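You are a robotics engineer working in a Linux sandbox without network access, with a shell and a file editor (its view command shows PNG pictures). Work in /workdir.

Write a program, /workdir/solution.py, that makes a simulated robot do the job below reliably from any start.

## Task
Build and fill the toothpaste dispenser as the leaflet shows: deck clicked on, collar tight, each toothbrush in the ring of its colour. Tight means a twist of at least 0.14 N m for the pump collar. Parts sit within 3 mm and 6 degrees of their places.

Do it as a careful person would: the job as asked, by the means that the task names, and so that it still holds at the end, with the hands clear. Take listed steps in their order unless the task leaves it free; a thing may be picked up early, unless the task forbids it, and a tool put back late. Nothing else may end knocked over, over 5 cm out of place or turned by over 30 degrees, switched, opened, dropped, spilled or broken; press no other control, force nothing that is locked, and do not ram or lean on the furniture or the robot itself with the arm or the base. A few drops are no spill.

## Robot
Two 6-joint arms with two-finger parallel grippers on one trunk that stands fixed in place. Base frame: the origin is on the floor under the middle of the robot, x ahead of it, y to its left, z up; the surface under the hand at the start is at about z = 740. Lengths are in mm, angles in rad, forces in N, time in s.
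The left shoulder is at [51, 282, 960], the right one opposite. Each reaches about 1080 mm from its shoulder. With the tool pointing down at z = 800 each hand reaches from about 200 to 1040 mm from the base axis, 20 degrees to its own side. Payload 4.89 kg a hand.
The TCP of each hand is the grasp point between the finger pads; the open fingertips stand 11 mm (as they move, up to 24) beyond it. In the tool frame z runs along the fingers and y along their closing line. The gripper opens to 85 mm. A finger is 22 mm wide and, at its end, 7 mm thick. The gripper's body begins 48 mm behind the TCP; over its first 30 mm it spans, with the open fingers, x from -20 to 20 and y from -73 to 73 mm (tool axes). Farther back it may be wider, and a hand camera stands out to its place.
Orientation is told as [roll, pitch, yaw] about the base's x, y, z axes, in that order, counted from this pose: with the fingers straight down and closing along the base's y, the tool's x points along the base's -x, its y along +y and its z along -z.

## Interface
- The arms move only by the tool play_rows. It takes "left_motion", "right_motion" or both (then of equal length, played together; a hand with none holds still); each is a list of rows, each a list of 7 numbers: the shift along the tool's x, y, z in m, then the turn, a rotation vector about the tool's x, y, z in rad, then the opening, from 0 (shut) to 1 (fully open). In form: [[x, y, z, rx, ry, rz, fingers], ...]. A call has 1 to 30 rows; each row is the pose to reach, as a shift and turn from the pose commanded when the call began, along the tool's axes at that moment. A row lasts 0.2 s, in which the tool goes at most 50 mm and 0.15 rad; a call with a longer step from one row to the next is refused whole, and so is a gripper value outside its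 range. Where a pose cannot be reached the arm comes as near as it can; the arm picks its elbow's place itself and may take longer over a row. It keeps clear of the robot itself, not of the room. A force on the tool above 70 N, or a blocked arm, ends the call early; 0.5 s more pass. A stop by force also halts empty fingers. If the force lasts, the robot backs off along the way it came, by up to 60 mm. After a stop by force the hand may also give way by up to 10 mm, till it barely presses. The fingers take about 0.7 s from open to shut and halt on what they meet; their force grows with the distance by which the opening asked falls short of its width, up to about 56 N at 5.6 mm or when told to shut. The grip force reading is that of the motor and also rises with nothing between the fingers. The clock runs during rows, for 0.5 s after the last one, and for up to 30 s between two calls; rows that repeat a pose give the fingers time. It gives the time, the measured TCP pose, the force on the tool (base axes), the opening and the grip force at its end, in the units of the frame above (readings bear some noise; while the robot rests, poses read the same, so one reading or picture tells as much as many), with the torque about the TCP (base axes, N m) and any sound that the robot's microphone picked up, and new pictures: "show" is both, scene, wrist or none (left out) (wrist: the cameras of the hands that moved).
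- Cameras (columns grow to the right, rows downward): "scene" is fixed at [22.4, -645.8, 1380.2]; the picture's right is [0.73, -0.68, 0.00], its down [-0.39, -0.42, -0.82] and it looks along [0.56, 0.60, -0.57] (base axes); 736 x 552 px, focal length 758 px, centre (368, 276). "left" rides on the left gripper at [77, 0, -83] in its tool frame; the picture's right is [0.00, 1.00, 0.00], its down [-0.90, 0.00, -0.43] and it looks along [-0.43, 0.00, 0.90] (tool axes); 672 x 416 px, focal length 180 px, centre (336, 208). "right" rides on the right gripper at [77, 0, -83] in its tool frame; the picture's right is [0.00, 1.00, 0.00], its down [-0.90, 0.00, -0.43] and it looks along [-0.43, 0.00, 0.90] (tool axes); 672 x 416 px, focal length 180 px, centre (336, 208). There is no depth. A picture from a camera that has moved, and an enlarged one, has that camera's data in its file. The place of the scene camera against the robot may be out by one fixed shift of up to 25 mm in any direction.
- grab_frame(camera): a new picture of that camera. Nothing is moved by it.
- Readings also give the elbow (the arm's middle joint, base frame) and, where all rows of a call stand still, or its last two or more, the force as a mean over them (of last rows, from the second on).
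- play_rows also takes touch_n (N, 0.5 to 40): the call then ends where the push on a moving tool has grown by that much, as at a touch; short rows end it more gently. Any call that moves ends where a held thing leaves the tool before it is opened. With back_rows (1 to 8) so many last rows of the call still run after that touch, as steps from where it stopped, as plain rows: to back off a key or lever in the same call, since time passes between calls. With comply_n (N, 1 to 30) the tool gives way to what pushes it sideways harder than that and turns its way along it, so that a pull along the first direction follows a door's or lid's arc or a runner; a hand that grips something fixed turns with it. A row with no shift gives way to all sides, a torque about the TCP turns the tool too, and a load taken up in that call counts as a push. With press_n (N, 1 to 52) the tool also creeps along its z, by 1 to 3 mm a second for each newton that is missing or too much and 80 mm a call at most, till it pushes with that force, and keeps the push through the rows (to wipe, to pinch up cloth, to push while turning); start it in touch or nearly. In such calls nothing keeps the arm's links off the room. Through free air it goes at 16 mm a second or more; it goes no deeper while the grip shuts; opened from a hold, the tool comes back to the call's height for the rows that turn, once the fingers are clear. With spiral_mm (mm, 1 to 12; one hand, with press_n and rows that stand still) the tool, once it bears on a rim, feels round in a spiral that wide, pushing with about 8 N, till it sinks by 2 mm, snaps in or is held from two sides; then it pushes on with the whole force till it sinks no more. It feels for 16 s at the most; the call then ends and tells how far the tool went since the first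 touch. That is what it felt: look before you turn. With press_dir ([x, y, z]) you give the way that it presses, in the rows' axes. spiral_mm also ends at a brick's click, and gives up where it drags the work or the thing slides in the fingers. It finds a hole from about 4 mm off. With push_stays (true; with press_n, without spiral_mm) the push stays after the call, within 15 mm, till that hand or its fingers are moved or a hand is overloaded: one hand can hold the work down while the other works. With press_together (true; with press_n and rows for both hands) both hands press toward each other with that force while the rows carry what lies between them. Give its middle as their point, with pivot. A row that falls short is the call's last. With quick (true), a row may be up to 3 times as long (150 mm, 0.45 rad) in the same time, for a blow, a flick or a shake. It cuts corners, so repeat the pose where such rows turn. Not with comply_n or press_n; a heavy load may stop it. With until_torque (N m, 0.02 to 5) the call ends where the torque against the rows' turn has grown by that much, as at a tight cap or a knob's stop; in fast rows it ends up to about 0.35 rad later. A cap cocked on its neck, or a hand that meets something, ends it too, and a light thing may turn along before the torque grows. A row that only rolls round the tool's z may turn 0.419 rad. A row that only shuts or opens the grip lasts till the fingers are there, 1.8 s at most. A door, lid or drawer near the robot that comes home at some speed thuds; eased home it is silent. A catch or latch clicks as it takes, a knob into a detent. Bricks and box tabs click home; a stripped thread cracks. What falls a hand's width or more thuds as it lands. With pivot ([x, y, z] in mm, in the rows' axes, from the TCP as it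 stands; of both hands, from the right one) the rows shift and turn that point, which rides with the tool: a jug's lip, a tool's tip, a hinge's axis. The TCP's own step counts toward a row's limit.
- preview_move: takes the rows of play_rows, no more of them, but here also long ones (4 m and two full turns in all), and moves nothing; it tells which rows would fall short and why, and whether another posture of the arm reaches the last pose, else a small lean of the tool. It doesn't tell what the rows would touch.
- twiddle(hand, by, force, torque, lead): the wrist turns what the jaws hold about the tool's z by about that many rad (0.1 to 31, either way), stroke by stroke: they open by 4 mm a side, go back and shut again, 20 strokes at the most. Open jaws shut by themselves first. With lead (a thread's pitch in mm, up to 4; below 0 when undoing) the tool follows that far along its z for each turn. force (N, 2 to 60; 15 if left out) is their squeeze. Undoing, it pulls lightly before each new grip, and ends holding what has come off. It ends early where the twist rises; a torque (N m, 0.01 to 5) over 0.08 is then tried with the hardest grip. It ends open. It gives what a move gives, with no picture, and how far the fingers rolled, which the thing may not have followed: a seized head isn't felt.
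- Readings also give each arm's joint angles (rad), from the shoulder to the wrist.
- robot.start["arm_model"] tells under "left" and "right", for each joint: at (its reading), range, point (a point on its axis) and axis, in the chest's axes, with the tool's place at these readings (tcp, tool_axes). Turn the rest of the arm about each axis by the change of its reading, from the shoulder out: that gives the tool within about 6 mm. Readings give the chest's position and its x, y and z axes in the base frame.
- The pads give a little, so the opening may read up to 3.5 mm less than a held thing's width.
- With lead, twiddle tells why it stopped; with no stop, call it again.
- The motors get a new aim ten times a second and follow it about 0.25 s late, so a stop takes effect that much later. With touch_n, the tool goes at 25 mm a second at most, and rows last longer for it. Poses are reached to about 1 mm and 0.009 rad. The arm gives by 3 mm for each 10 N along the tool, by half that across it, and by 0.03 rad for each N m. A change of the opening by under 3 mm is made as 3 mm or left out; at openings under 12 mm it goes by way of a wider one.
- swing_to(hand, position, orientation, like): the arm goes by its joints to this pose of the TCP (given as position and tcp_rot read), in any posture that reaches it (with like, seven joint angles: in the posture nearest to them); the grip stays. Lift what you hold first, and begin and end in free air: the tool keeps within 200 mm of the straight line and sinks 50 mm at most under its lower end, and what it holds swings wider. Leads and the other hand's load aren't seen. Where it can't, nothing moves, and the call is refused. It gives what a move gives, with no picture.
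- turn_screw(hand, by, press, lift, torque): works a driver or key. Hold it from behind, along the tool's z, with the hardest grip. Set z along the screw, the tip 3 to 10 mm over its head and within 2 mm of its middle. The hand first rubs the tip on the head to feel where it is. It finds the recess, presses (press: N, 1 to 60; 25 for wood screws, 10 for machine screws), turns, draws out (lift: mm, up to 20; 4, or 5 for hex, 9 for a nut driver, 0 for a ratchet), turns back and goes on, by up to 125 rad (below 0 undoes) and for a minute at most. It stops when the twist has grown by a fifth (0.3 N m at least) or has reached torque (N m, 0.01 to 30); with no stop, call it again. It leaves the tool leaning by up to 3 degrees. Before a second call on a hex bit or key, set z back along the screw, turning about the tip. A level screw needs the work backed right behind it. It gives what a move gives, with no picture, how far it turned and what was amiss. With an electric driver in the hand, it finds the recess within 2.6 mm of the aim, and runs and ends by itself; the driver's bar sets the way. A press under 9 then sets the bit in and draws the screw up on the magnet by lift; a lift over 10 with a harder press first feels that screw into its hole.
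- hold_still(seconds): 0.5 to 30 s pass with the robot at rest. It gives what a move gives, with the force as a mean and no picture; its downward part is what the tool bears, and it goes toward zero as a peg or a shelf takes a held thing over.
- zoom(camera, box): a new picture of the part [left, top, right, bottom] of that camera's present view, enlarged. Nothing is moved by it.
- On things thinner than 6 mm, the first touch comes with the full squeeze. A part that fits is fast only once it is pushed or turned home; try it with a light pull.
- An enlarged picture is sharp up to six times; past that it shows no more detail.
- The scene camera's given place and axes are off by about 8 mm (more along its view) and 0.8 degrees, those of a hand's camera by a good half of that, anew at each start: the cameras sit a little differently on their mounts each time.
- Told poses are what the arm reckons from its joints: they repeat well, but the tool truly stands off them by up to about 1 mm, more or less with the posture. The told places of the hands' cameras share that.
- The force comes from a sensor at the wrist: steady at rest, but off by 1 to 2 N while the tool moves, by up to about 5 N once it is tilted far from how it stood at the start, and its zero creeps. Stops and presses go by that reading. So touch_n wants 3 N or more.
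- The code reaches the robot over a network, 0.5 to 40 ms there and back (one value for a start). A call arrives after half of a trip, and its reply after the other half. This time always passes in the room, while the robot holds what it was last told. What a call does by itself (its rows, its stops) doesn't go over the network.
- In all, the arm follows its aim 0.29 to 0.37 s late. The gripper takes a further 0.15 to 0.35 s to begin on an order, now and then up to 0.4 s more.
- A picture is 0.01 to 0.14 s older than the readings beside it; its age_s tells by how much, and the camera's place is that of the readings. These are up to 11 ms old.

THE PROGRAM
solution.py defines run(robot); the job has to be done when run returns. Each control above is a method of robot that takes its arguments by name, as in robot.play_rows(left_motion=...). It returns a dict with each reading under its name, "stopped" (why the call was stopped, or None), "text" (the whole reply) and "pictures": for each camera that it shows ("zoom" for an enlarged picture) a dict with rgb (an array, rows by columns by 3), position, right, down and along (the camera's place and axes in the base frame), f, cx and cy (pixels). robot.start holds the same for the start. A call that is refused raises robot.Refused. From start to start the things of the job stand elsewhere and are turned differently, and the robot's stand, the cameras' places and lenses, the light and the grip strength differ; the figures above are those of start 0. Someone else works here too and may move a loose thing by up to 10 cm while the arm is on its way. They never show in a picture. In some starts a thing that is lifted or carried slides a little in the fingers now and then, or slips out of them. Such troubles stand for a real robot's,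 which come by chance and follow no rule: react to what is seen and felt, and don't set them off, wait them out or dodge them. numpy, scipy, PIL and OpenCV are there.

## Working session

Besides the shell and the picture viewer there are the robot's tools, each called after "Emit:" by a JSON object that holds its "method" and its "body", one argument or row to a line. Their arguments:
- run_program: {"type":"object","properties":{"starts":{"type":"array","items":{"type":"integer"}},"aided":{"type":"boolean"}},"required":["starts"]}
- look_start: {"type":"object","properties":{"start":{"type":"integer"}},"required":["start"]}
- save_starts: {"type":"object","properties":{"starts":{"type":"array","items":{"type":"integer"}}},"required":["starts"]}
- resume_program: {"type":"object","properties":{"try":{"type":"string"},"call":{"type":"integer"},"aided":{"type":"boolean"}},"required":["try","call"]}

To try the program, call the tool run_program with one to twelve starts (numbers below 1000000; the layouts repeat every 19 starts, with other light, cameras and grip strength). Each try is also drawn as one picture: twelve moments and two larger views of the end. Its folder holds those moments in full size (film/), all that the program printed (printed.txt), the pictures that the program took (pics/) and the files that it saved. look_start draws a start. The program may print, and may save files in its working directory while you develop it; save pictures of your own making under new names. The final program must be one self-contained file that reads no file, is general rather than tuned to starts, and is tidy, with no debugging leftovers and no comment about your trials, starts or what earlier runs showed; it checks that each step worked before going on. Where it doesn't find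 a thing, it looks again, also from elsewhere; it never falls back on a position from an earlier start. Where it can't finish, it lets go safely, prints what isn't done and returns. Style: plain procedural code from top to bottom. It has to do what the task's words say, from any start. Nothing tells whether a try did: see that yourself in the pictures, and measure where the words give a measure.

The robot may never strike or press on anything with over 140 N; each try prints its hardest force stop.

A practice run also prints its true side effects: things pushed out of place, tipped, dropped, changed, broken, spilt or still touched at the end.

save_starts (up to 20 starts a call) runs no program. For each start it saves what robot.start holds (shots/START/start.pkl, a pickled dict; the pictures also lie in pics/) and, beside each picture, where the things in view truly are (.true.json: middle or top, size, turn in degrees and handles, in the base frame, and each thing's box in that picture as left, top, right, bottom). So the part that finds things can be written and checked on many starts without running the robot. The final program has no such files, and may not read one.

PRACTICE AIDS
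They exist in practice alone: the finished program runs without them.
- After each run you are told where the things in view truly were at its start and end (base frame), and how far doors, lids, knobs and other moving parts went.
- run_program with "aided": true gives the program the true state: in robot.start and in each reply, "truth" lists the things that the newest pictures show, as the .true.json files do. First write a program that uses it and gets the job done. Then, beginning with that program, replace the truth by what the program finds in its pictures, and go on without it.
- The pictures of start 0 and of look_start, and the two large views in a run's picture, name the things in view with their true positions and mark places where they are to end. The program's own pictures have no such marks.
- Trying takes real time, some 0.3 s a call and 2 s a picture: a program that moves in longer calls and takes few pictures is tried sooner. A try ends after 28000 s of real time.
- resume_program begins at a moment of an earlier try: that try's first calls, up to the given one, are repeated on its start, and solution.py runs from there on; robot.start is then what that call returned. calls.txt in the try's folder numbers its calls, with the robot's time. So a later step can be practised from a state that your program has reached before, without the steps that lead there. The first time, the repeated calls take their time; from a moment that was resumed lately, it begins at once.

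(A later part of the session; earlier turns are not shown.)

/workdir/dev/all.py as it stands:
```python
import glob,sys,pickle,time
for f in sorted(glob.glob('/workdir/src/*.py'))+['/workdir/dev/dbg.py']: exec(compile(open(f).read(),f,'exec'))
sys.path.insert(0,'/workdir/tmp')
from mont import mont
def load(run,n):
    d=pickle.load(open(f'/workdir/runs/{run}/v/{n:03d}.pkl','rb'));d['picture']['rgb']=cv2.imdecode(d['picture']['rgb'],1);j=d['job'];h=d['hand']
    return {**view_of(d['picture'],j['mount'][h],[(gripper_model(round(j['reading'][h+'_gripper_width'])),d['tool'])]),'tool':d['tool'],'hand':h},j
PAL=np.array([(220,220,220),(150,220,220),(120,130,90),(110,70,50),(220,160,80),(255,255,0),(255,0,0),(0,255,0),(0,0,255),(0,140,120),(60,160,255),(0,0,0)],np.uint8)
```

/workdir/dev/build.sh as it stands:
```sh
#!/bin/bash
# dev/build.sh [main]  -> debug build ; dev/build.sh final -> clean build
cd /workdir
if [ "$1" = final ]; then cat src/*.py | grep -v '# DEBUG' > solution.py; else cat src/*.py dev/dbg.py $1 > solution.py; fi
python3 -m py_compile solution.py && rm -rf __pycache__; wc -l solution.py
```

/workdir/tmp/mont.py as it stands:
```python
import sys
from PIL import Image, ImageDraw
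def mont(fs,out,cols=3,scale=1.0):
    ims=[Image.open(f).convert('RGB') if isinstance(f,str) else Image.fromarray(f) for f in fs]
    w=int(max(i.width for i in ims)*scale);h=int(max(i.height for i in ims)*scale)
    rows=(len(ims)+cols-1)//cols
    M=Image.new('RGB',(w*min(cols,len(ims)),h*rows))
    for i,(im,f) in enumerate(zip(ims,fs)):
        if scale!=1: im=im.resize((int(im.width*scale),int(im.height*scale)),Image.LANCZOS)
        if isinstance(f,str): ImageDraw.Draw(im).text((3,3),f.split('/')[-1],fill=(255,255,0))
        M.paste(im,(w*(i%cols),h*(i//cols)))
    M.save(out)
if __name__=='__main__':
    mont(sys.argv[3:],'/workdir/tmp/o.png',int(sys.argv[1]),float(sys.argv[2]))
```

```bash
cd /workdir && cat src/70_look.py src/80_handle.py
```

```text
# ---------------------------------------------------------------- looking at things

def zoom(job, hand, box):
    picture = job["robot"].zoom(camera=hand, box=[int(value) for value in box])["pictures"]["zoom"]
    tool = camera_pose(picture) @ inverse(job["lens"][hand]["place"])
    gripper = gripper_model(round(job["reading"][hand + "_gripper_width"]))
    for holder in HANDS:
        if job["held"][holder]:
            name, grip = job["held"][holder]
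            job["poses"][name] = tool_pose(job, holder) @ grip
    keep_picture(job, hand, picture, tool)  # DEBUG
    return {**view_of(picture, job["mount"][hand], [(gripper, tool)]), "hand": hand}


def look(job, hand, points):
    """An enlarged view of the points from where the hand stands."""
    lens = job["lens"][hand]
    pixels = project(mounted({**lens, "told": tool_pose(job, hand) @ lens["place"]}, job["mount"][hand]), points)
    low, high = np.clip([pixels.min(0) - 10, pixels.max(0) + 10], 0, lens["size"])
    half = np.maximum(high - low, lens["size"] / 6) / 2
    middle = np.clip((low + high) / 2, half, lens["size"] - half)
    return zoom(job, hand, [*(middle - half), *(middle + half)])


def look_at(job, hand, name):
    return look(job, hand, apply(job["poses"][name], MODELS[name]["dots"]))


def others(job, name):
    return [(MODELS[other], pose) for other, pose in job["poses"].items() if other != name]


def set_pose(job, name, pose):
    """Notes where a thing is. What is built into the dispenser moves with the case and the deck."""
    motion = pose @ inverse(job["poses"][name])
    for other in job["built"] if name in ("case", "deck") and name in job["built"] else [name]:
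        job["poses"][other] = motion @ job["poses"][other]


def measure(job, hand, name, *slacks):
    """Corrects the pose of a thing from a new picture, within the least slack that will do. Tells whether it was seen."""
    view = look_at(job, hand, name)
    fits = [fit(MODELS[name], job["poses"][name], [view], others(job, name), slack) for slack in slacks]
    pose, found = fits[-1] if fits[-1][1] > 1.15 * fits[0][1] else fits[0]
    show_fit(job, name, view, pose, [f[1] for f in fits])  # DEBUG
    if found < SEEN:
        job["lost"].add(name)
        return False
    job["lost"].discard(name)
    set_pose(job, name, pose)
    return True


def measure_grip(job, hand):
    """Corrects how the held part sits in the fingers. Tells whether it is still there."""
    name, grip = job["held"][hand]
    tool = tool_pose(job, hand)
    job["poses"][name] = tool @ grip
    view = look_at(job, hand, name)

    def fitted(pose, slack, tries):
        return fit(MODELS[name], pose, [view], others(job, name), slack, tool @ shift(z=15), tries)

    steady = fitted(tool @ grip, GRIPPED, 4)
    slides = [fitted(shift(z=-slide) @ tool @ grip, SLID, 4) for slide in range(0, 12, 2)]
    slid = fitted(max(slides, key=lambda result: result[1])[0], SLID, 10)
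    pose, found = slid if slid[1] > 1.15 * steady[1] else steady
    show_fit(job, name, view, pose, (steady[1], slid[1]))  # DEBUG
    if found > SEEN:
        job["poses"][name], job["held"][hand] = pose, (name, inverse(tool) @ pose)
    return found > SEEN


def calibrate(job, hand):
    """Finds how a hand's camera sits on its mount by looking at the deck from several sides."""
    middle, views = apply(job["poses"]["deck"], (-15, 10, DECK_TOP)), []
    for yaw, lean, distance in ((-90, 0, 240), (-45, 0, 330), (0, -25, 230), (0, 10, 260), (45, 0, 330), (90, 0, 230), (135, 0, 250)):
        tool = shift(*middle) @ turn("z", SIDE[hand] * yaw) @ turn("y", lean) @ DOWN @ shift(-55, 0, 84 - distance)
        if joints(hand, tool) is not None and travel(job, hand, tool):
            views.append(look(job, hand, apply(job["poses"]["deck"], MODELS["deck"]["corners"] * 1.1)))
    solved = solve_mount(views)
    note(job, "calibrated", hand, len(views), solved and (six(solved[0]), six(solved[1])))  # DEBUG
    if solved:
        job["mount"][hand], job["poses"]["deck"] = solved
        plate = apply(solved[1], MODELS["deck"]["dots"])
        greys = np.concatenate([sample(view["rgb"], project(mounted(view, solved[0]), plate)[None])[0] for view in views])
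        job["grey"][hand] = np.median(greys / (greys[:, 1:2] + 1e-6), axis=0)
    return solved is not None


def overview(job, hand, x, y):
    """A wide view from high above a place, or from as near to it as the hand gets. Gives a list of one or none."""
    tool = raised(hand, shift(x, y, LOOKOUT) @ DOWN, LOOKOUT)
    return [zoom(job, hand, job["lens"][hand]["size"][[0, 1, 0, 1]] * (1 / 6, 0, 5 / 6, 2 / 3))] if travel(job, hand, tool) else []


def find_deck(job):
    """Looks over the table until the coloured rings of the deck are seen."""
    for (x, y), hand in itertools.product(((520, 40), (680, 100), (520, 300), (720, 350)), HANDS):
        for view in overview(job, hand, x, SIDE[hand] * y):
            if (rings := ring_centres(view)) is not None:
                job["poses"]["deck"] = deck_pose(rings)
                return True
    return False


def survey(job, spots):
    """Wide views, with their colours labelled, from above each of the (hand, x, y) spots."""
    views = [view for hand, x, y in spots if not job["held"][hand] for view in overview(job, hand, x, y)]
    return [{**view, "labels": colour_labels(view, job["grey"][view["hand"]])} for view in views]


def all_over(job, aside=0.0):
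    x, y = job["hub"] + aside
    return [(hand, x + ahead, y + SIDE[hand] * out) for hand in HANDS[::-1]
            for ahead, out in ((60, 110), (290, 110), (290, 370), (60, 370))]


def identify(job, name, views, attitudes):
    """Finds a thing in wide views, in its block or in one of the attitudes. Tells whether it is there."""
    block, homes = HOMES.get(name, (None, []))
    guesses = [job["poses"][block] @ pose for pose in homes if block in job["poses"]]
    moving = [name]
    if name in job["built"]:
        attitudes, moving = [shift(z=job["poses"][name][2, 3])], job["built"]
    known = [(MODELS[other], pose) for other, pose in job["poses"].items() if other not in moving]
    pose, support = detect(MODELS[name], guesses, attitudes, views, known, job["table"])
    note(job, "identify", name, round(support, 2), pose is not None and six(pose))  # DEBUG
    if support < (0.04 if name == "leaflet" else 0.1):
        return False
    job["poses"].setdefault(name, pose)
    job["lost"].discard(name)
    set_pose(job, name, pose)
    return True


def take_stock(job):
    """Finds the table and all that is on it. Gives the names of the things that were not found."""
    missing, views = SEARCH_ORDER, []
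    job["hub"] = job["poses"]["deck"][:2, 3]
    for aside in (0, -90, 90):
        if missing:
            views += survey(job, all_over(job, aside))
            job["table"] = table_limits(views)
            missing = [name for name in missing if not identify(job, name, views, ATTITUDES[name])]
    return missing


def find_again(job, name):
    """Looks for a thing around where it was, then all over the table. Tells whether it was found."""
    x, y, _ = apply(job["poses"][name], MODELS[name]["middle"])
    hand = min(HANDS, key=lambda hand: (job["held"][hand] is not None, -SIDE[hand] * y))
    around = [(hand, x + ahead, y + aside) for ahead, aside in ((40, -90), (220, 0), (40, 90))]
    attitudes = ATTITUDES[name] + FALLEN.get(name, [])
    return any(identify(job, name, survey(job, spots), attitudes) for spots in (around, all_over(job), all_over(job, 90)))


def find_lost(job):
    return all(find_again(job, name) for name in sorted(job["lost"]))


# ---------------------------------------------------------------- taking and placing

GIVE = np.array([0.2, 0.2, 0.48])
SEARCH = [radius * np.array([np.cos(angle), np.sin(angle)])
          for radius, count in ((0, 2), (0.6, 5), (1.3, 9)) for angle in np.arange(count) * 2.4 + np.pi]


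def force_on(job, hand):
    return np.array(job["reading"][hand + "_contact_force"])


def ease_off(job, hand, idle):
    """Takes the load off a hand until its force reads as it did when idle."""
    for _ in range(4):
        job["aim"][hand] = tool = tool_pose(job, hand)
        load = (force_on(job, hand) - idle) @ tool[:3, :3]
        if np.linalg.norm(load) < 2.5:
            return
        move(job, hand, tool @ shift(*(load * GIVE)), 8)


def press_down(job, hand, force):
    """Pushes down firmly, then eases off. Tells whether a snap was heard."""
    idle, aim = force_on(job, hand), job["aim"][hand]
    play(job, hand, [aim] * 15, press_n=force, comply_n=3, press_dir=(-aim[2, :3]).tolist())
    snapped = any(sound in job["reading"]["text"] for sound in ("snap", "click"))
    note(job, "pressed", force_on(job, hand), (tool_pose(job, hand) - aim)[:3, 3])  # DEBUG
    ease_off(job, hand, idle)
    return snapped


def advance(job, hand, way, length):
    """Feels ahead against the way, slowly at both ends. Tells whether nothing was met."""
    start = job["aim"][hand]
    steps = [step for k, step in enumerate(np.arange(1.2, length, 1.2)) if step < 5 or step > length - 5 or k % 3 == 0]
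    return play(job, hand, [shift(*(-way * step)) @ start for step in [*steps, length]], touch_n=4)


def withdraw(job, hand):
    """Lifts the hand off, and opens it wide on the way."""
    rise(job, hand, 45, 10)
    job["opening"][hand] = OPEN
    rise(job, hand, 20, 6)


def holding(job, hand):
    """Whether the fingers still have the part between them. If not, it has to be looked for."""
    if job["held"][hand] and job["reading"][hand + "_gripper_width"] < job["opening"][hand] + 1.2:
        job["lost"].add(job["held"][hand][0])
        job["held"][hand] = None
        withdraw(job, hand)
    return job["held"][hand] is not None


def let_go(job, hand):
    """Opens the fingers a little and lifts the hand off."""
    name, grip = job["held"][hand]
    job["poses"][name], job["held"][hand] = tool_pose(job, hand) @ grip, None
    set_fingers(job, hand, job["reading"][hand + "_gripper_width"] + RELEASE)
    withdraw(job, hand)


def take(job, name, plan):
    """Grips a part and lifts it, unless it is no longer where it was. Tells whether the hand holds it."""
    hand, grasp = plan["hand"], plan["grasp"]

    def still_there(tolerance):
        believed = job["poses"][name]
        return measure(job, hand, name, STANDING, LOOSE) and max(offset(name, believed, job["poses"][name])) < tolerance

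    if not (travel(job, hand, shift(z=HOVER) @ job["poses"][name] @ grasp["tool"]) and still_there(8)):
        return False
    tool = job["poses"][name] @ grasp["tool"]
    set_fingers(job, hand, plan["opening"])
    if move(job, hand, shift(z=35) @ tool) and move(job, hand, tool, 4, touch_n=6) and still_there(5):
        width = set_fingers(job, hand, grasp["width"] - grasp["squeeze"])
        note(job, "gripped", name, width, job["reading"][hand + "_gripper_force"], force_on(job, hand))  # DEBUG
        if abs(width - grasp["width"]) < 3:
            job["held"][hand] = name, inverse(tool_pose(job, hand)) @ job["poses"][name]
            plan["origin"] = job["poses"][name]
            rise(job, hand, HOVER, 12)
            return holding(job, hand)
        set_fingers(job, hand, plan["opening"])
    job["lost"].add(name)
    withdraw(job, hand)
    return False


def measure_seat(job, hand, seat):
    """Corrects the pose of what a seat belongs to. Tells whether that is still about where it was."""
    if seat["parent"] is None:
        return True
    if not measure(job, hand, "deck" if "deck" in job["built"] else "case", STANDING):
        return False
    if seat["parent"] not in ("case", "deck"):
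        measure(job, hand, seat["parent"], SEATED)
        job["lost"].discard(seat["parent"])
    return True


def remaining(job, plan):
    """The tool pose that puts the held part in its seat, the way out of the seat, and how far out the part is."""
    targets, way = seat_poses(job, plan["seat"])
    target, grip = nearest(targets, plan["target"]), job["held"][plan["hand"]][1]
    return target @ inverse(grip), way, (tool_pose(job, plan["hand"]) @ grip - target)[:3, 3] @ way


def bring(job, plan):
    """Carries the held part to the mouth of its seat. Tells whether it got there."""
    hand, seat = plan["hand"], plan["seat"]
    measure_grip(job, hand)
    if seat is SEATS["deck"]:
        # from right above, the deck would hide the case
        ahead = job["poses"]["case"][:3, 1] * np.sign(job["poses"]["case"][0, 1])
        if not (travel(job, hand, shift(*(70 * UP - 130 * ahead)) @ remaining(job, plan)[0]) and measure_seat(job, hand, seat)):
            return False
    goal, way, _ = remaining(job, plan)
    return travel(job, hand, shift(*(way * (seat["depth"] + 5) + 12 * UP)) @ goal)


def feel_in(job, plan):
    """Feels the held part into its seat, trying a little aside where it meets the rim. Tells whether it went in."""
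    hand, seat = plan["hand"], plan["seat"]
    drop = plan["grasp"]["drop"] if seat["parent"] else 0
    for aside in SEARCH:
        if not (holding(job, hand) and (seat is SEATS["deck"] or measure_seat(job, hand, seat))):
            return False
        measure_grip(job, hand)
        (goal, way, left), grip = remaining(job, plan), job["held"][hand][1]
        note(job, "insert", job["held"][hand][0], aside, "left", round(left, 2), "off", (tool_pose(job, hand) @ grip - goal @ grip)[:3, 3])  # DEBUG
        if left < max(drop, seat["snug"]) + 2:
            return True
        level = way[2] < 0.5
        if level and left < seat["depth"] - 3:
            advance(job, hand, way, min(left - drop, 26))
            continue
        out = min(left, seat["depth"]) + 2.5
        if out > left:
            move(job, hand, shift(*(way * (out - left))) @ job["aim"][hand])
        across = unit(np.cross(way, UP if level else goal[:3, 1]))
        goal = shift(*(way * out + aside @ [np.cross(across, way), across])) @ goal
        settle(job, hand, goal, apply(grip, (0, seat["depth"] / 2 * level, 0)))
        advance(job, hand, way, 8 if level else out - (drop or -1.5))
    return False


def transfer(job, name, plan):
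    """Takes a part and puts it into the seat of a plan, or else back. Tells whether it went into the seat."""
    hand = plan["hand"]
    note(job, "=== transfer", name, hand, round(plan["cost"], 1), plan["opening"], six(plan["grasp"]["tool"]), plan["seat"]["parent"])  # DEBUG
    if not take(job, name, plan):
        return False
    back = {**plan, "seat": resting_place(plan["origin"], 38 if name in HOMES else 5), "target": plan["origin"]}
    for attempt in (plan, plan, back):
        if bring(job, attempt) and feel_in(job, attempt):
            if attempt["seat"] is SEATS[name] and name in ("deck", "tube"):
                job["snapped"] |= press_down(job, hand, 35)
                measure_grip(job, hand)
                note(job, "left", remaining(job, plan)[2])  # DEBUG
            let_go(job, hand)
            return attempt is plan
        if not holding(job, hand):
            return False
        _, way, left = remaining(job, attempt)
        move(job, hand, shift(*(way * max(attempt["seat"]["depth"] + 5 - left, 0))) @ job["aim"][hand], 8)
        find_lost(job)
    return False


def in_the_way(job):
    """The loose parts that lie where the drawer has to pass."""
    return [name for name in SEATS if name != "drawer" and name not in job["built"]
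            and headroom(height_maps({"poses": {name: job["poses"][name]}}), drawer_lane(job))[1] < -2]


def next_move(job, name):
    """The part to move next, and the plan for it, so that the named part gets nearer to its seat. None if there is none."""
    if name == "drawer" and (obstacles := in_the_way(job)):
        candidates = obstacles
    else:
        maps = height_maps(job, name)
        if plan := best_transfer(job, maps, ways_to_take(maps, name, job["poses"][name]), SEATS[name]):
            return name, plan
        middles = {other: apply(job["poses"][other], MODELS[other]["middle"]) for other in SEATS if other not in job["built"]}
        candidates = sorted(middles, key=lambda other: np.linalg.norm(middles[other] - middles[name]))[:3]
    for other in candidates:
        maps = height_maps(job, other)
        if plan := best_stopover(job, maps, other, ways_to_take(maps, other, job["poses"][other])):
            return other, plan
    return None
```

```bash
cd /workdir && cat src/85_finish.py src/90_run.py dev/dbg.py dev/mock.py dev/none.py
```

```text
# ---------------------------------------------------------------- pushing home, tightening and checking

TIGHT = 0.24


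def own_seat(job, name):
    """The pose of a part in its seat, the way out of the seat, and how far out the part is."""
    targets, way = seat_poses(job, SEATS[name])
    target = nearest(targets, job["poses"][name])
    return target, way, (job["poses"][name] - target)[:3, 3] @ way


def entered(job, name):
    """Whether a part is at least some way into its seat."""
    target, way, left = own_seat(job, name)
    distance, angle = offset(name, job["poses"][name], shift(*(way * left)) @ target)
    return left < SEATS[name]["depth"] - 1 and distance < 8 and angle < 12


def push_home(job, name):
    """Pushes a part home with the fingertips. Gives the hand that felt it go home, or None."""
    maps, (target, way, left) = height_maps(job, name), own_seat(job, name)
    start = shift(*(way * (max(left, 0) + 5)))
    options = [(sum(stance_cost(maps, hand, pose @ push["tool"], (push["width"],)) for pose in (target, start @ target))
                + np.allclose(job["aim"][hand], PARKED[hand]), hand, push) for hand in HANDS for push in PUSHES[name]]
    cost, hand, push = min(options, key=lambda option: option[0])
    if cost == np.inf:
        return None
    goal, home = target @ push["tool"], False
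    job["opening"][hand] = push["width"]
    if travel(job, hand, shift(z=15) @ start @ goal) and move(job, hand, start @ goal, 3, touch_n=4):
        advance(job, hand, way, max(left, 0) + 5.7)
        if SEATS[name]["snug"]:
            job["snapped"] |= press_down(job, hand, 50)
        home = abs((tool_pose(job, hand) - goal)[:3, 3] @ way) < 2
        note(job, "pushed", hand, cost, (tool_pose(job, hand) - goal)[:3, 3] @ way)  # DEBUG
        move(job, hand, shift(*(3 * way)) @ job["aim"][hand])
    withdraw(job, hand)
    if not home and measure_seat(job, hand, SEATS[name]):
        measure(job, hand, name, LOOSE)
    return hand if home else None


def widest_arc(job, middle):
    """The hand and the longest run of tool poses, 10 degrees apart, through which it can turn about a spot."""
    maps, arcs = height_maps(job, "collar"), []
    for hand in HANDS:
        tools = [shift(*middle) @ DOWN @ turn("z", angle) for angle in range(0, 360, 10)]
        free = [stance_cost(maps, hand, tool, (38 + RELEASE,)) < np.inf and abs(joints(hand, tool)[5]) < 2.6
                and joints(hand, shift(z=HOVER) @ tool) is not None for tool in tools]
        for is_free, run in itertools.groupby(zip(tools * 2, free * 2), key=lambda pair: pair[1]):
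            if is_free:
                arcs.append((hand, [tool for tool, _ in run]))
    return max(arcs, key=lambda arc: len(arc[1]) - 10 * np.allclose(job["aim"][arc[0]], PARKED[arc[0]]), default=(None, []))


def twist_on(job, hand):
    """The torque against a clockwise turn about the tool's axis, as a mean of a few readings."""
    moments = []
    for _ in range(3):
        job["reading"] = job["robot"].hold_still(seconds=0.5)
        moments.append(job["reading"][hand + "_moment"])
    return -np.mean(moments, axis=0) @ job["aim"][hand][:3, 2]


def roll(job, hand, degrees, pace, **options):
    start = job["aim"][hand]
    angles = np.linspace(0, degrees, int(abs(degrees) / pace) + 2)[1:]
    return play(job, hand, [start @ turn("z", angle) for angle in angles], **options)


def tighten(job):
    """Screws the collar down stroke by stroke, then twists it tight. Gives the hand that felt it tight, or None."""
    target, _, left = own_seat(job, "collar")
    seated = (target @ GRASPS["collar"][0]["tool"])[:3, 3]
    hand, arc = widest_arc(job, seated)
    if len(arc) < 9:
        return None
    first, stroke, twist = shift(z=max(left, 0)) @ arc[0], 10 * (len(arc) - 6), 0.0
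    job["opening"][hand] = 38 + RELEASE
    if travel(job, hand, shift(z=25) @ first) and move(job, hand, first, 3, touch_n=5):
        for _ in range(30):
            idle_force, idle_twist = force_on(job, hand), twist_on(job, hand)
            if abs(set_fingers(job, hand, 26) - 38) > 3:
                break
            met = not roll(job, hand, stroke, 4, press_n=6, until_torque=0.07)
            note(job, "stroke", stroke, heading(tool_pose(job, hand)), tool_pose(job, hand)[:3, 3] - seated, twist_on(job, hand) - idle_twist, force_on(job, hand))  # DEBUG
            for _ in range(20 * met):
                if (twist := twist_on(job, hand) - idle_twist) > TIGHT:
                    break
                note(job, "twist", twist, heading(tool_pose(job, hand)), force_on(job, hand))  # DEBUG
                roll(job, hand, 2, 2)
            note(job, "final twist", twist)  # DEBUG
            ease_off(job, hand, idle_force)
            set_fingers(job, hand, 38 + RELEASE)
            if twist > TIGHT:
                break
            roll(job, hand, -((heading(first) - heading(job["aim"][hand]) + 10) % 360 - 10), 7.5)
    withdraw(job, hand)
    if twist < TIGHT and measure_seat(job, hand, SEATS["collar"]):
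        measure(job, hand, "collar", LOOSE)
    return hand if twist > TIGHT else None


def in_place(job, hand, name):
    """Looks whether a part sits in its seat."""
    if not measure_seat(job, hand, SEATS[name]):
        return False
    target = job["poses"][name] = own_seat(job, name)[0]
    if not measure(job, hand, name, SEATED, LOOSE):
        return False
    distance, angle = offset(name, job["poses"][name], target)
    note(job, "placed", name, distance, angle)  # DEBUG
    if distance > 3 or angle > 5:
        return False
    job["poses"][name] = target
    return True


# ---------------------------------------------------------------- the whole job

def new_job(robot):
    job = {"robot": robot, "reading": robot.start, "poses": {}, "built": [], "lost": set(), "snapped": False,
           "held": dict.fromkeys(HANDS), "opening": dict.fromkeys(HANDS, OPEN), "aim": {},
           "mount": dict.fromkeys(HANDS, np.eye(4)), "lens": {}, "grey": {}}
    for hand in HANDS:
        picture = robot.grab_frame(camera=hand)["pictures"][hand]
        job["aim"][hand] = tool_pose(job, hand)
        job["lens"][hand] = {"place": inverse(job["aim"][hand]) @ camera_pose(picture), "f": picture["f"],
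                             "centre": np.array([picture["cx"], picture["cy"]]), "size": np.array(picture["rgb"].shape[1::-1])}
    return job


def get_ready(job):
    """Calibrates the cameras and finds all things. Gives what went wrong, or None."""
    for hand in HANDS:
        move(job, hand, raised(hand, job["aim"][hand], LOOKOUT))
    for hand in HANDS:
        if not any((attempt == 0 and "deck" in job["poses"] or find_deck(job)) and calibrate(job, hand) for attempt in range(3)):
            return "the deck was not found"
    missing = take_stock(job)
    return "not found: " + ", ".join(missing) if missing else None


def install(job, name):
    """Brings a part into its seat, starting over from where things are when a step fails. Tells whether it is in."""
    for _ in range(10):
        if any(job["held"].values()) or not find_lost(job):
            return False
        if name == "collar" and entered(job, name):
            hand = tighten(job)
        elif name in PUSHES and entered(job, name):
            hand = push_home(job, name)
        elif step := next_move(job, name):
            done = transfer(job, *step) and step[1]["seat"] is SEATS[name]
            hand = step[1]["hand"] if done and name not in ("collar", *PUSHES) else None
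        else:
            return False
        if hand and in_place(job, hand, name):
            return True
    return False


def build(job):
    """Puts the parts in, in the order of the leaflet. Gives what went wrong, or None."""
    job["built"].append("case")
    for name in SEATS:
        checkpoint(job, name)  # DEBUG
        if not install(job, name):
            return f"the {name} could not be put in"
        job["built"].append(name)
    return None


def stand_down(job):
    """Sets down whatever a hand still holds and takes both hands clear."""
    for hand in HANDS:
        if holding(job, hand):
            move(job, hand, shift(z=TABLE - job["aim"][hand][2, 3]) @ job["aim"][hand], 4, touch_n=4)
            let_go(job, hand)
        travel(job, hand, PARKED[hand])


def run(robot):
    job = new_job(robot)
    try:
        trouble = get_ready(job) or build(job)
    except robot.Refused as refusal:
        trouble = f"the robot refused a call ({refusal})"
    stand_down(job)
    if trouble:
        print(f"Stopped: {trouble}. Not done: {', '.join(name for name in SEATS if name not in job['built'])}.")
    else:
        print("The dispenser is built and filled.")

import pickle as _pickle, time as _time, os as _os, json as _json, glob as _glob
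np.set_printoptions(precision=2,suppress=True,linewidth=200)
_N=[0]
def six(T): return np.r_[T[:3,3],Rotation.from_matrix(T[:3,:3]).as_euler('xyz',degrees=True)]
def note(job,*a):
    with open('log.txt','a') as f: print(f"[{job['reading']['t']:.0f}s c{_time.process_time():.0f}]",*a,file=f)
def draw(v,bodies,others=()):
    im=(255*(np.clip(v['rgb'],0,255)/255)**.8).astype(np.uint8)
    for i,(m,T) in enumerate(bodies):
        n,s=contour(m,T,v,bodies[:i]+bodies[i+1:]+list(others))
        for u in project(v,apply(T,edge_points(m,n,s))): im[int(round(u[1])):int(round(u[1]))+1,int(round(u[0]))]=(255,0,255)
    return im
def keep_picture(job,hand,picture,tool):
    _N[0]+=1;_os.makedirs('v',exist_ok=True)
    p=dict(picture);p['rgb']=cv2.imencode('.jpg',p['rgb'],[cv2.IMWRITE_JPEG_QUALITY,97,cv2.IMWRITE_JPEG_SAMPLING_FACTOR,cv2.IMWRITE_JPEG_SAMPLING_FACTOR_444])[1]
    j={k:v for k,v in job.items() if k not in('robot','reading','views','free')};j['reading']={k:v for k,v in job['reading'].items() if k not in('pictures','arm_model')}
    _pickle.dump(dict(picture=p,hand=hand,tool=tool,job=j),open(f'v/{_N[0]:03d}.pkl','wb'))
def show_fit(job,name,view,pose,found):
    old=job['poses'].get(name,pose);m=MODELS[name]['middle']
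    note(job,f'  fit#{_N[0]}',name,np.round(found,2),'d',apply(pose,m)-apply(old,m),np.degrees(rotation_vector(pose@inverse(old))))
    im=draw(view,[(MODELS[name],pose)],others(job,name));cv2.putText(im,f'{_N[0]} {name} {np.round(found,2)}',(5,20),0,0.7,(255,255,0),2)
    cv2.imwrite(f'v/{_N[0]:03d}.jpg',im[...,::-1],[cv2.IMWRITE_JPEG_QUALITY,92,cv2.IMWRITE_JPEG_SAMPLING_FACTOR,cv2.IMWRITE_JPEG_SAMPLING_FACTOR_444])
_NAMES={'dispenser case':'case','brush rest':'brush rest','paste pump':'pump','push paddle':'paddle','floss drawer':'drawer','mint toothpaste':'tube','small beaker':'first beaker','soap holder':'soap holder','amber soap':'soap','top deck':'deck','pump collar':'collar',**{c+' toothbrush':c+' brush' for c in('red','yellow','green','blue')}}
def true_poses(items):
    P={}
    for t in items:
        n=_NAMES.get(t['name'])
        if n is None: continue
        c=t['centre']
        if n=='tube': T=shift(c[0],c[1],753)@turn('z',t['yaw'])@turn('x',96.3)@shift(0,0,-77.5)
        else: T=shift(*c)@turn('z',t['yaw'])@shift(*-MODELS[n]['middle']);T[2,3]=t['foot_top_z'][0]
        if n=='first beaker' and n in P and np.linalg.norm((P[n]-T)[:3,3])>20: n='second beaker'
        P[n]=T
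    if 'paddle' in P: P['paddle block']=P['paddle']@shift(0,45,-4)
    for k,c in enumerate(('yellow','blue','red','green')):
        if c+' brush' in P: P['brush block']=P[c+' brush']@shift(67.5-45*k,0,-4)
    return P
def layout_truth(s):
    items=[]
    for d in _glob.glob('/workdir/shots/*'):
        if int(d.split('/')[-1])%19==s%19:
            for f in _glob.glob(d+'/pics/*.true.json'):
                j=_json.load(open(f));items+=j if isinstance(j,list) else j['things']
    f=f'/workdir/runs/009_start{s%19}/truth.pkl'
    if _os.path.exists(f): items+=_pickle.load(open(f,'rb'))
    return true_poses(items)
RESUME=None
def checkpoint(job,name):
    j={k:v for k,v in job.items() if k not in('robot','reading')}
    _os.makedirs('cp',exist_ok=True);_pickle.dump(j,open(f'cp/{name}.pkl','wb'));note(job,'## checkpoint',name,'t',job['reading']['t'])
def restore(job):
    if not RESUME: return False
    job.update(_pickle.load(open(f'/workdir/runs/{RESUME[0]}/cp/{RESUME[1]}.pkl','rb')));return True
def extra_text(r):
    return ' | '.join(l for l in r['text'].split('\n') if not l.startswith(('t:','left_','right_','chest','truth','left joints allow','right joints allow')) and l.strip()).split('; the commanded')[0].replace('the force on the tool changed by as much as was asked','touch')[:400]
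def heard(job,hand):
    x=extra_text(job['reading'])
    if x: note(job,'   >',x)
# kinematic dry run: real planning and motion code, perfect perception and contacts
exec(open('/workdir/dev/all.py').read())
class Mock:
    class Refused(Exception): pass
    def __init__(s,job): s.job=job;s.T={h:job['aim'][h].copy() for h in HANDS};s.w={h:85. for h in HANDS};s.t=0;s.width=0;s.turned=0
    def read(s,stopped=None):
        r={'t':s.t,'stopped':stopped,'text':''}
        for h in HANDS:
            r[h+'_position']=s.T[h][:3,3];r[h+'_tcp_rot']=Rotation.from_matrix((s.T[h]@DOWN)[:3,:3]).as_euler('xyz');r[h+'_contact_force']=[0,0,0]
            r[h+'_moment']=[0,0,.3*(s.turned>18 and s.w[h]<39)];r[h+'_gripper_width']=s.w[h];r[h+'_gripper_force']=0
        return r
    def hold_still(s,seconds): s.t+=seconds;return s.read()
    def play_rows(s,**k):
        h='left' if 'left_motion' in k else 'right';B=s.T[h];assert len(k[h+'_motion'])<=30
        for r in k[h+'_motion']:
            T=B@nudged(np.eye(4),np.r_[np.array(r[:3])*1000,r[3:6]],np.zeros(3));d=inverse(s.T[h])@T
            assert np.linalg.norm(d[:3,3])<=50 and np.linalg.norm(rotation_vector(d))<=.15,('step',six(d))
            if joints(h,T) is None: s.job.setdefault('unreach',set()).add(s.job.get('now'))
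            s.T[h]=T;s.t+=.2
            w=r[6]*85;s.w[h]=max(w,s.width) if s.w[h]>=s.width-1e-6 else w
            if 'until_torque' in k:
                s.turned+=np.linalg.norm(rotation_vector(d))
                if s.turned>18: return s.read('torque')
        s.t+=.5;return s.read()
LOG=[]
def note(job,*a):
    if a[0]=='=== transfer': LOG.append(f"{a[1][:3]}{'' if a[-1] else '*'}:{a[2][0]}{a[3]:.0f}")
    if a[0]=='pushed': LOG.append(f'P{a[1][0]}{a[2]:.0f}')
    if a[0]=='stroke' and not LOG[-1].startswith('S'): LOG.append(f'S{a[1]}')
def checkpoint(job,name): job['now']=name
def measure(job,hand,name,*a): job['lost'].discard(name);return True
def measure_grip(job,hand): return True
def heard(job,hand): pass
def inspect(job): return []
def face_right(*a): return True
_take,_push,_tighten,_route=take,push_home,tighten,route
def take(job,name,plan): job['robot'].width=plan['grasp']['width'];return _take(job,name,plan)
def push_home(job,name): job['robot'].width=0;return _push(job,name)
def tighten(job): job['robot'].width=38;return _tighten(job)
def route(job,hand,goal):
    r=_route(job,hand,goal)
    if r is None: LOG.append('NOROUTE')
    return r
def dry(job):
    job['robot']=Mock(job);job['reading']=job['robot'].read();job['built']=[];job['snapped']=True;LOG.clear();t=time.time()
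    r=build(job);stand_down(job);return f"{' '.join(LOG)} | {r} {job.get('unreach','')} {job['robot'].t:.0f}s cpu{time.time()-t:.0f}"
def stock():
    out={}
    for f in sorted(glob.glob('/workdir/runs/*/cp/pump.pkl')): out[int(f.split('start')[1].split('/')[0].split('_')[0])%19]=f
    return out
if __name__=='__main__':
    for s,f in sorted(stock().items()):
        if len(sys.argv)>1 and str(s) not in sys.argv[1:]: continue
        print(s,dry(pickle.load(open(f,'rb'))))
```

```bash
cd /workdir && dev/build.sh dev/none.py && cat dev/all.py && ls runs | tail -30
```

```text
1650 solution.py
import glob,sys,pickle,time
for f in sorted(glob.glob('/workdir/src/*.py'))+['/workdir/dev/dbg.py']: exec(compile(open(f).read(),f,'exec'))
sys.path.insert(0,'/workdir/tmp')
from mont import mont
def load(run,n):
    d=pickle.load(open(f'/workdir/runs/{run}/v/{n:03d}.pkl','rb'));d['picture']['rgb']=cv2.imdecode(d['picture']['rgb'],1);j=d['job'];h=d['hand']
    return {**view_of(d['picture'],j['mount'][h],[(gripper_model(round(j['reading'][h+'_gripper_width'])),d['tool'])]),'tool':d['tool'],'hand':h},j
PAL=np.array([(220,220,220),(150,220,220),(120,130,90),(110,70,50),(220,160,80),(255,255,0),(255,0,0),(0,255,0),(0,0,255),(0,140,120),(60,160,255),(0,0,0)],np.uint8)
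009_start0
009_start1
009_start2
009_start3
009_start4
009_start5
009_start6
009_start7
009_start8
009_start9
010_start1
010_start3
011_start3
012_start3
013_start13
013_start14
013_start16
013_start2
013_start7
013_start9
014_start2
014_start3
014_start7
015_start2
015_start7
016_start2
017_start2
018_start2
019_start2
020_start2
```

Emit:
{"method": "run_program", "body": {
  "starts": [2,7],
  "aided": true
}}

```text
start 2: the program ran to its end; ended at 817 s after 450 calls; force stops 0; side effects: none; picture: runs/021_start2/film.png
truly, at the start (base frame, mm): dispenser case middle [777.0, -165.0, 771.0], turned -97.0 degrees; brush rest middle [984.0, 40.0, 767.0], turned 56.0 degrees; paste pump middle [632.0, 351.0, 781.0], turned 151.0 degrees; push paddle middle [709.0, 263.0, 772.0], turned -99.0 degrees; floss drawer middle [761.0, 18.0, 755.0], turned -93.0 degrees; mint toothpaste middle [651.0, 84.0, 753.0], turned -11.0 degrees; red toothbrush middle [814.0, -427.0, 837.0], turned -72.0 degrees; yellow toothbrush middle [786.0, -342.0, 837.0], turned -72.0 degrees; green toothbrush middle [828.0, -470.0, 837.0], turned -72.0 degrees; blue toothbrush middle [800.0, -385.0, 837.0], turned -72.0 degrees; small beaker middle [850.0, -596.0, 779.0], turned -15.0 degrees; small beaker middle [688.0, -471.0, 779.0], turned 66.0 degrees; soap holder middle [562.0, -434.0, 748.0], turned 17.0 degrees; amber soap middle [659.0, -387.0, 752.0], turned -26.0 degrees; top deck middle [606.0, -143.0, 756.0], turned -93.0 degrees; pump collar middle [554.0, 68.0, 748.0], turned -39.0 degrees
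truly, at the end (base frame, mm): dispenser case middle [774.0, -165.0, 771.0], turned -97.0 degrees; brush rest middle [820.0, -125.0, 771.0], turned 83.0 degrees; paste pump middle [762.0, -87.0, 785.0], turned 83.0 degrees; push paddle middle [728.0, -83.0, 772.0], turned -97.0 degrees; floss drawer middle [727.0, -220.0, 759.0], turned -97.0 degrees; mint toothpaste middle [651.0, 84.0, 753.0], turned -11.0 degrees; red toothbrush middle [814.0, -427.0, 837.0], turned -72.0 degrees; yellow toothbrush middle [786.0, -342.0, 837.0], turned -72.0 degrees; green toothbrush middle [828.0, -470.0, 837.0], turned -72.0 degrees; blue toothbrush middle [800.0, -385.0, 837.0], turned -72.0 degrees; small beaker middle [850.0, -596.0, 779.0], turned -15.0 degrees; small beaker middle [688.0, -471.0, 779.0], turned 66.0 degrees; soap holder middle [562.0, -434.0, 748.0], turned 17.0 degrees; amber soap middle [659.0, -387.0, 752.0], turned -26.0 degrees; top deck middle [774.0, -165.0, 812.0], turned -97.0 degrees; pump collar middle [554.0, 68.0, 748.0], turned -39.0 degrees
Stopped: the deck could not be put in. Not done: deck, collar, soap holder, soap, first beaker, second beaker, tube, red brush, yellow brush, green brush, blue brush.

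start 7: the program ran to its end; ended at 993 s after 554 calls; force stops 0; side effects: none; picture: runs/021_start7/film.png
truly, at the start (base frame, mm): dispenser case middle [757.0, 11.0, 771.0], turned -112.0 degrees; brush rest middle [811.0, 406.0, 767.0], turned 144.0 degrees; paste pump middle [615.0, 252.0, 781.0], turned 48.0 degrees; push paddle middle [610.0, 425.0, 772.0], turned -90.0 degrees; floss drawer middle [512.0, 249.0, 755.0], turned -26.0 degrees; mint toothpaste middle [521.0, 490.0, 753.0], turned 172.0 degrees; red toothbrush middle [779.0, -265.0, 837.0], turned -81.0 degrees; yellow toothbrush middle [764.0, -176.0, 837.0], turned -81.0 degrees; green toothbrush middle [786.0, -309.0, 837.0], turned -81.0 degrees; blue toothbrush middle [772.0, -220.0, 837.0], turned -81.0 degrees; small beaker middle [917.0, -400.0, 779.0], turned 161.0 degrees; small beaker middle [920.0, -275.0, 779.0], turned 178.0 degrees; soap holder middle [563.0, -368.0, 748.0], turned -90.0 degrees; amber soap middle [569.0, -261.0, 752.0], turned -168.0 degrees; top deck middle [556.0, 39.0, 756.0], turned -87.0 degrees; pump collar middle [817.0, 231.0, 748.0], turned 152.0 degrees
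truly, at the end (base frame, mm): dispenser case middle [760.0, 10.0, 771.0], turned -112.0 degrees; brush rest middle [814.0, 37.0, 771.0], turned 68.0 degrees; paste pump middle [768.0, 89.0, 785.0], turned 156.0 degrees; push paddle middle [736.0, 102.0, 772.0], turned -112.0 degrees; floss drawer middle [701.0, -31.0, 759.0], turned -112.0 degrees; mint toothpaste middle [521.0, 490.0, 753.0], turned 172.0 degrees; red toothbrush middle [779.0, -265.0, 837.0], turned -81.0 degrees; yellow toothbrush middle [764.0, -176.0, 837.0], turned -81.0 degrees; green toothbrush middle [786.0, -309.0, 837.0], turned -81.0 degrees; blue toothbrush middle [772.0, -220.0, 837.0], turned -81.0 degrees; small beaker middle [917.0, -400.0, 779.0], turned 161.0 degrees; small beaker middle [336.0, -419.0, 24.0], turned 121.0 degrees; soap holder middle [733.0, 19.0, 816.0], turned -112.0 degrees; amber soap middle [734.0, 19.0, 824.0], turned -113.0 degrees; top deck middle [760.0, 10.0, 812.0], turned -112.0 degrees; pump collar middle [768.0, 89.0, 817.0], turned 146.0 degrees
Stopped: the first beaker could not be put in. Not done: first beaker, second beaker, tube, red brush, yellow brush, green brush, blue brush.
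```

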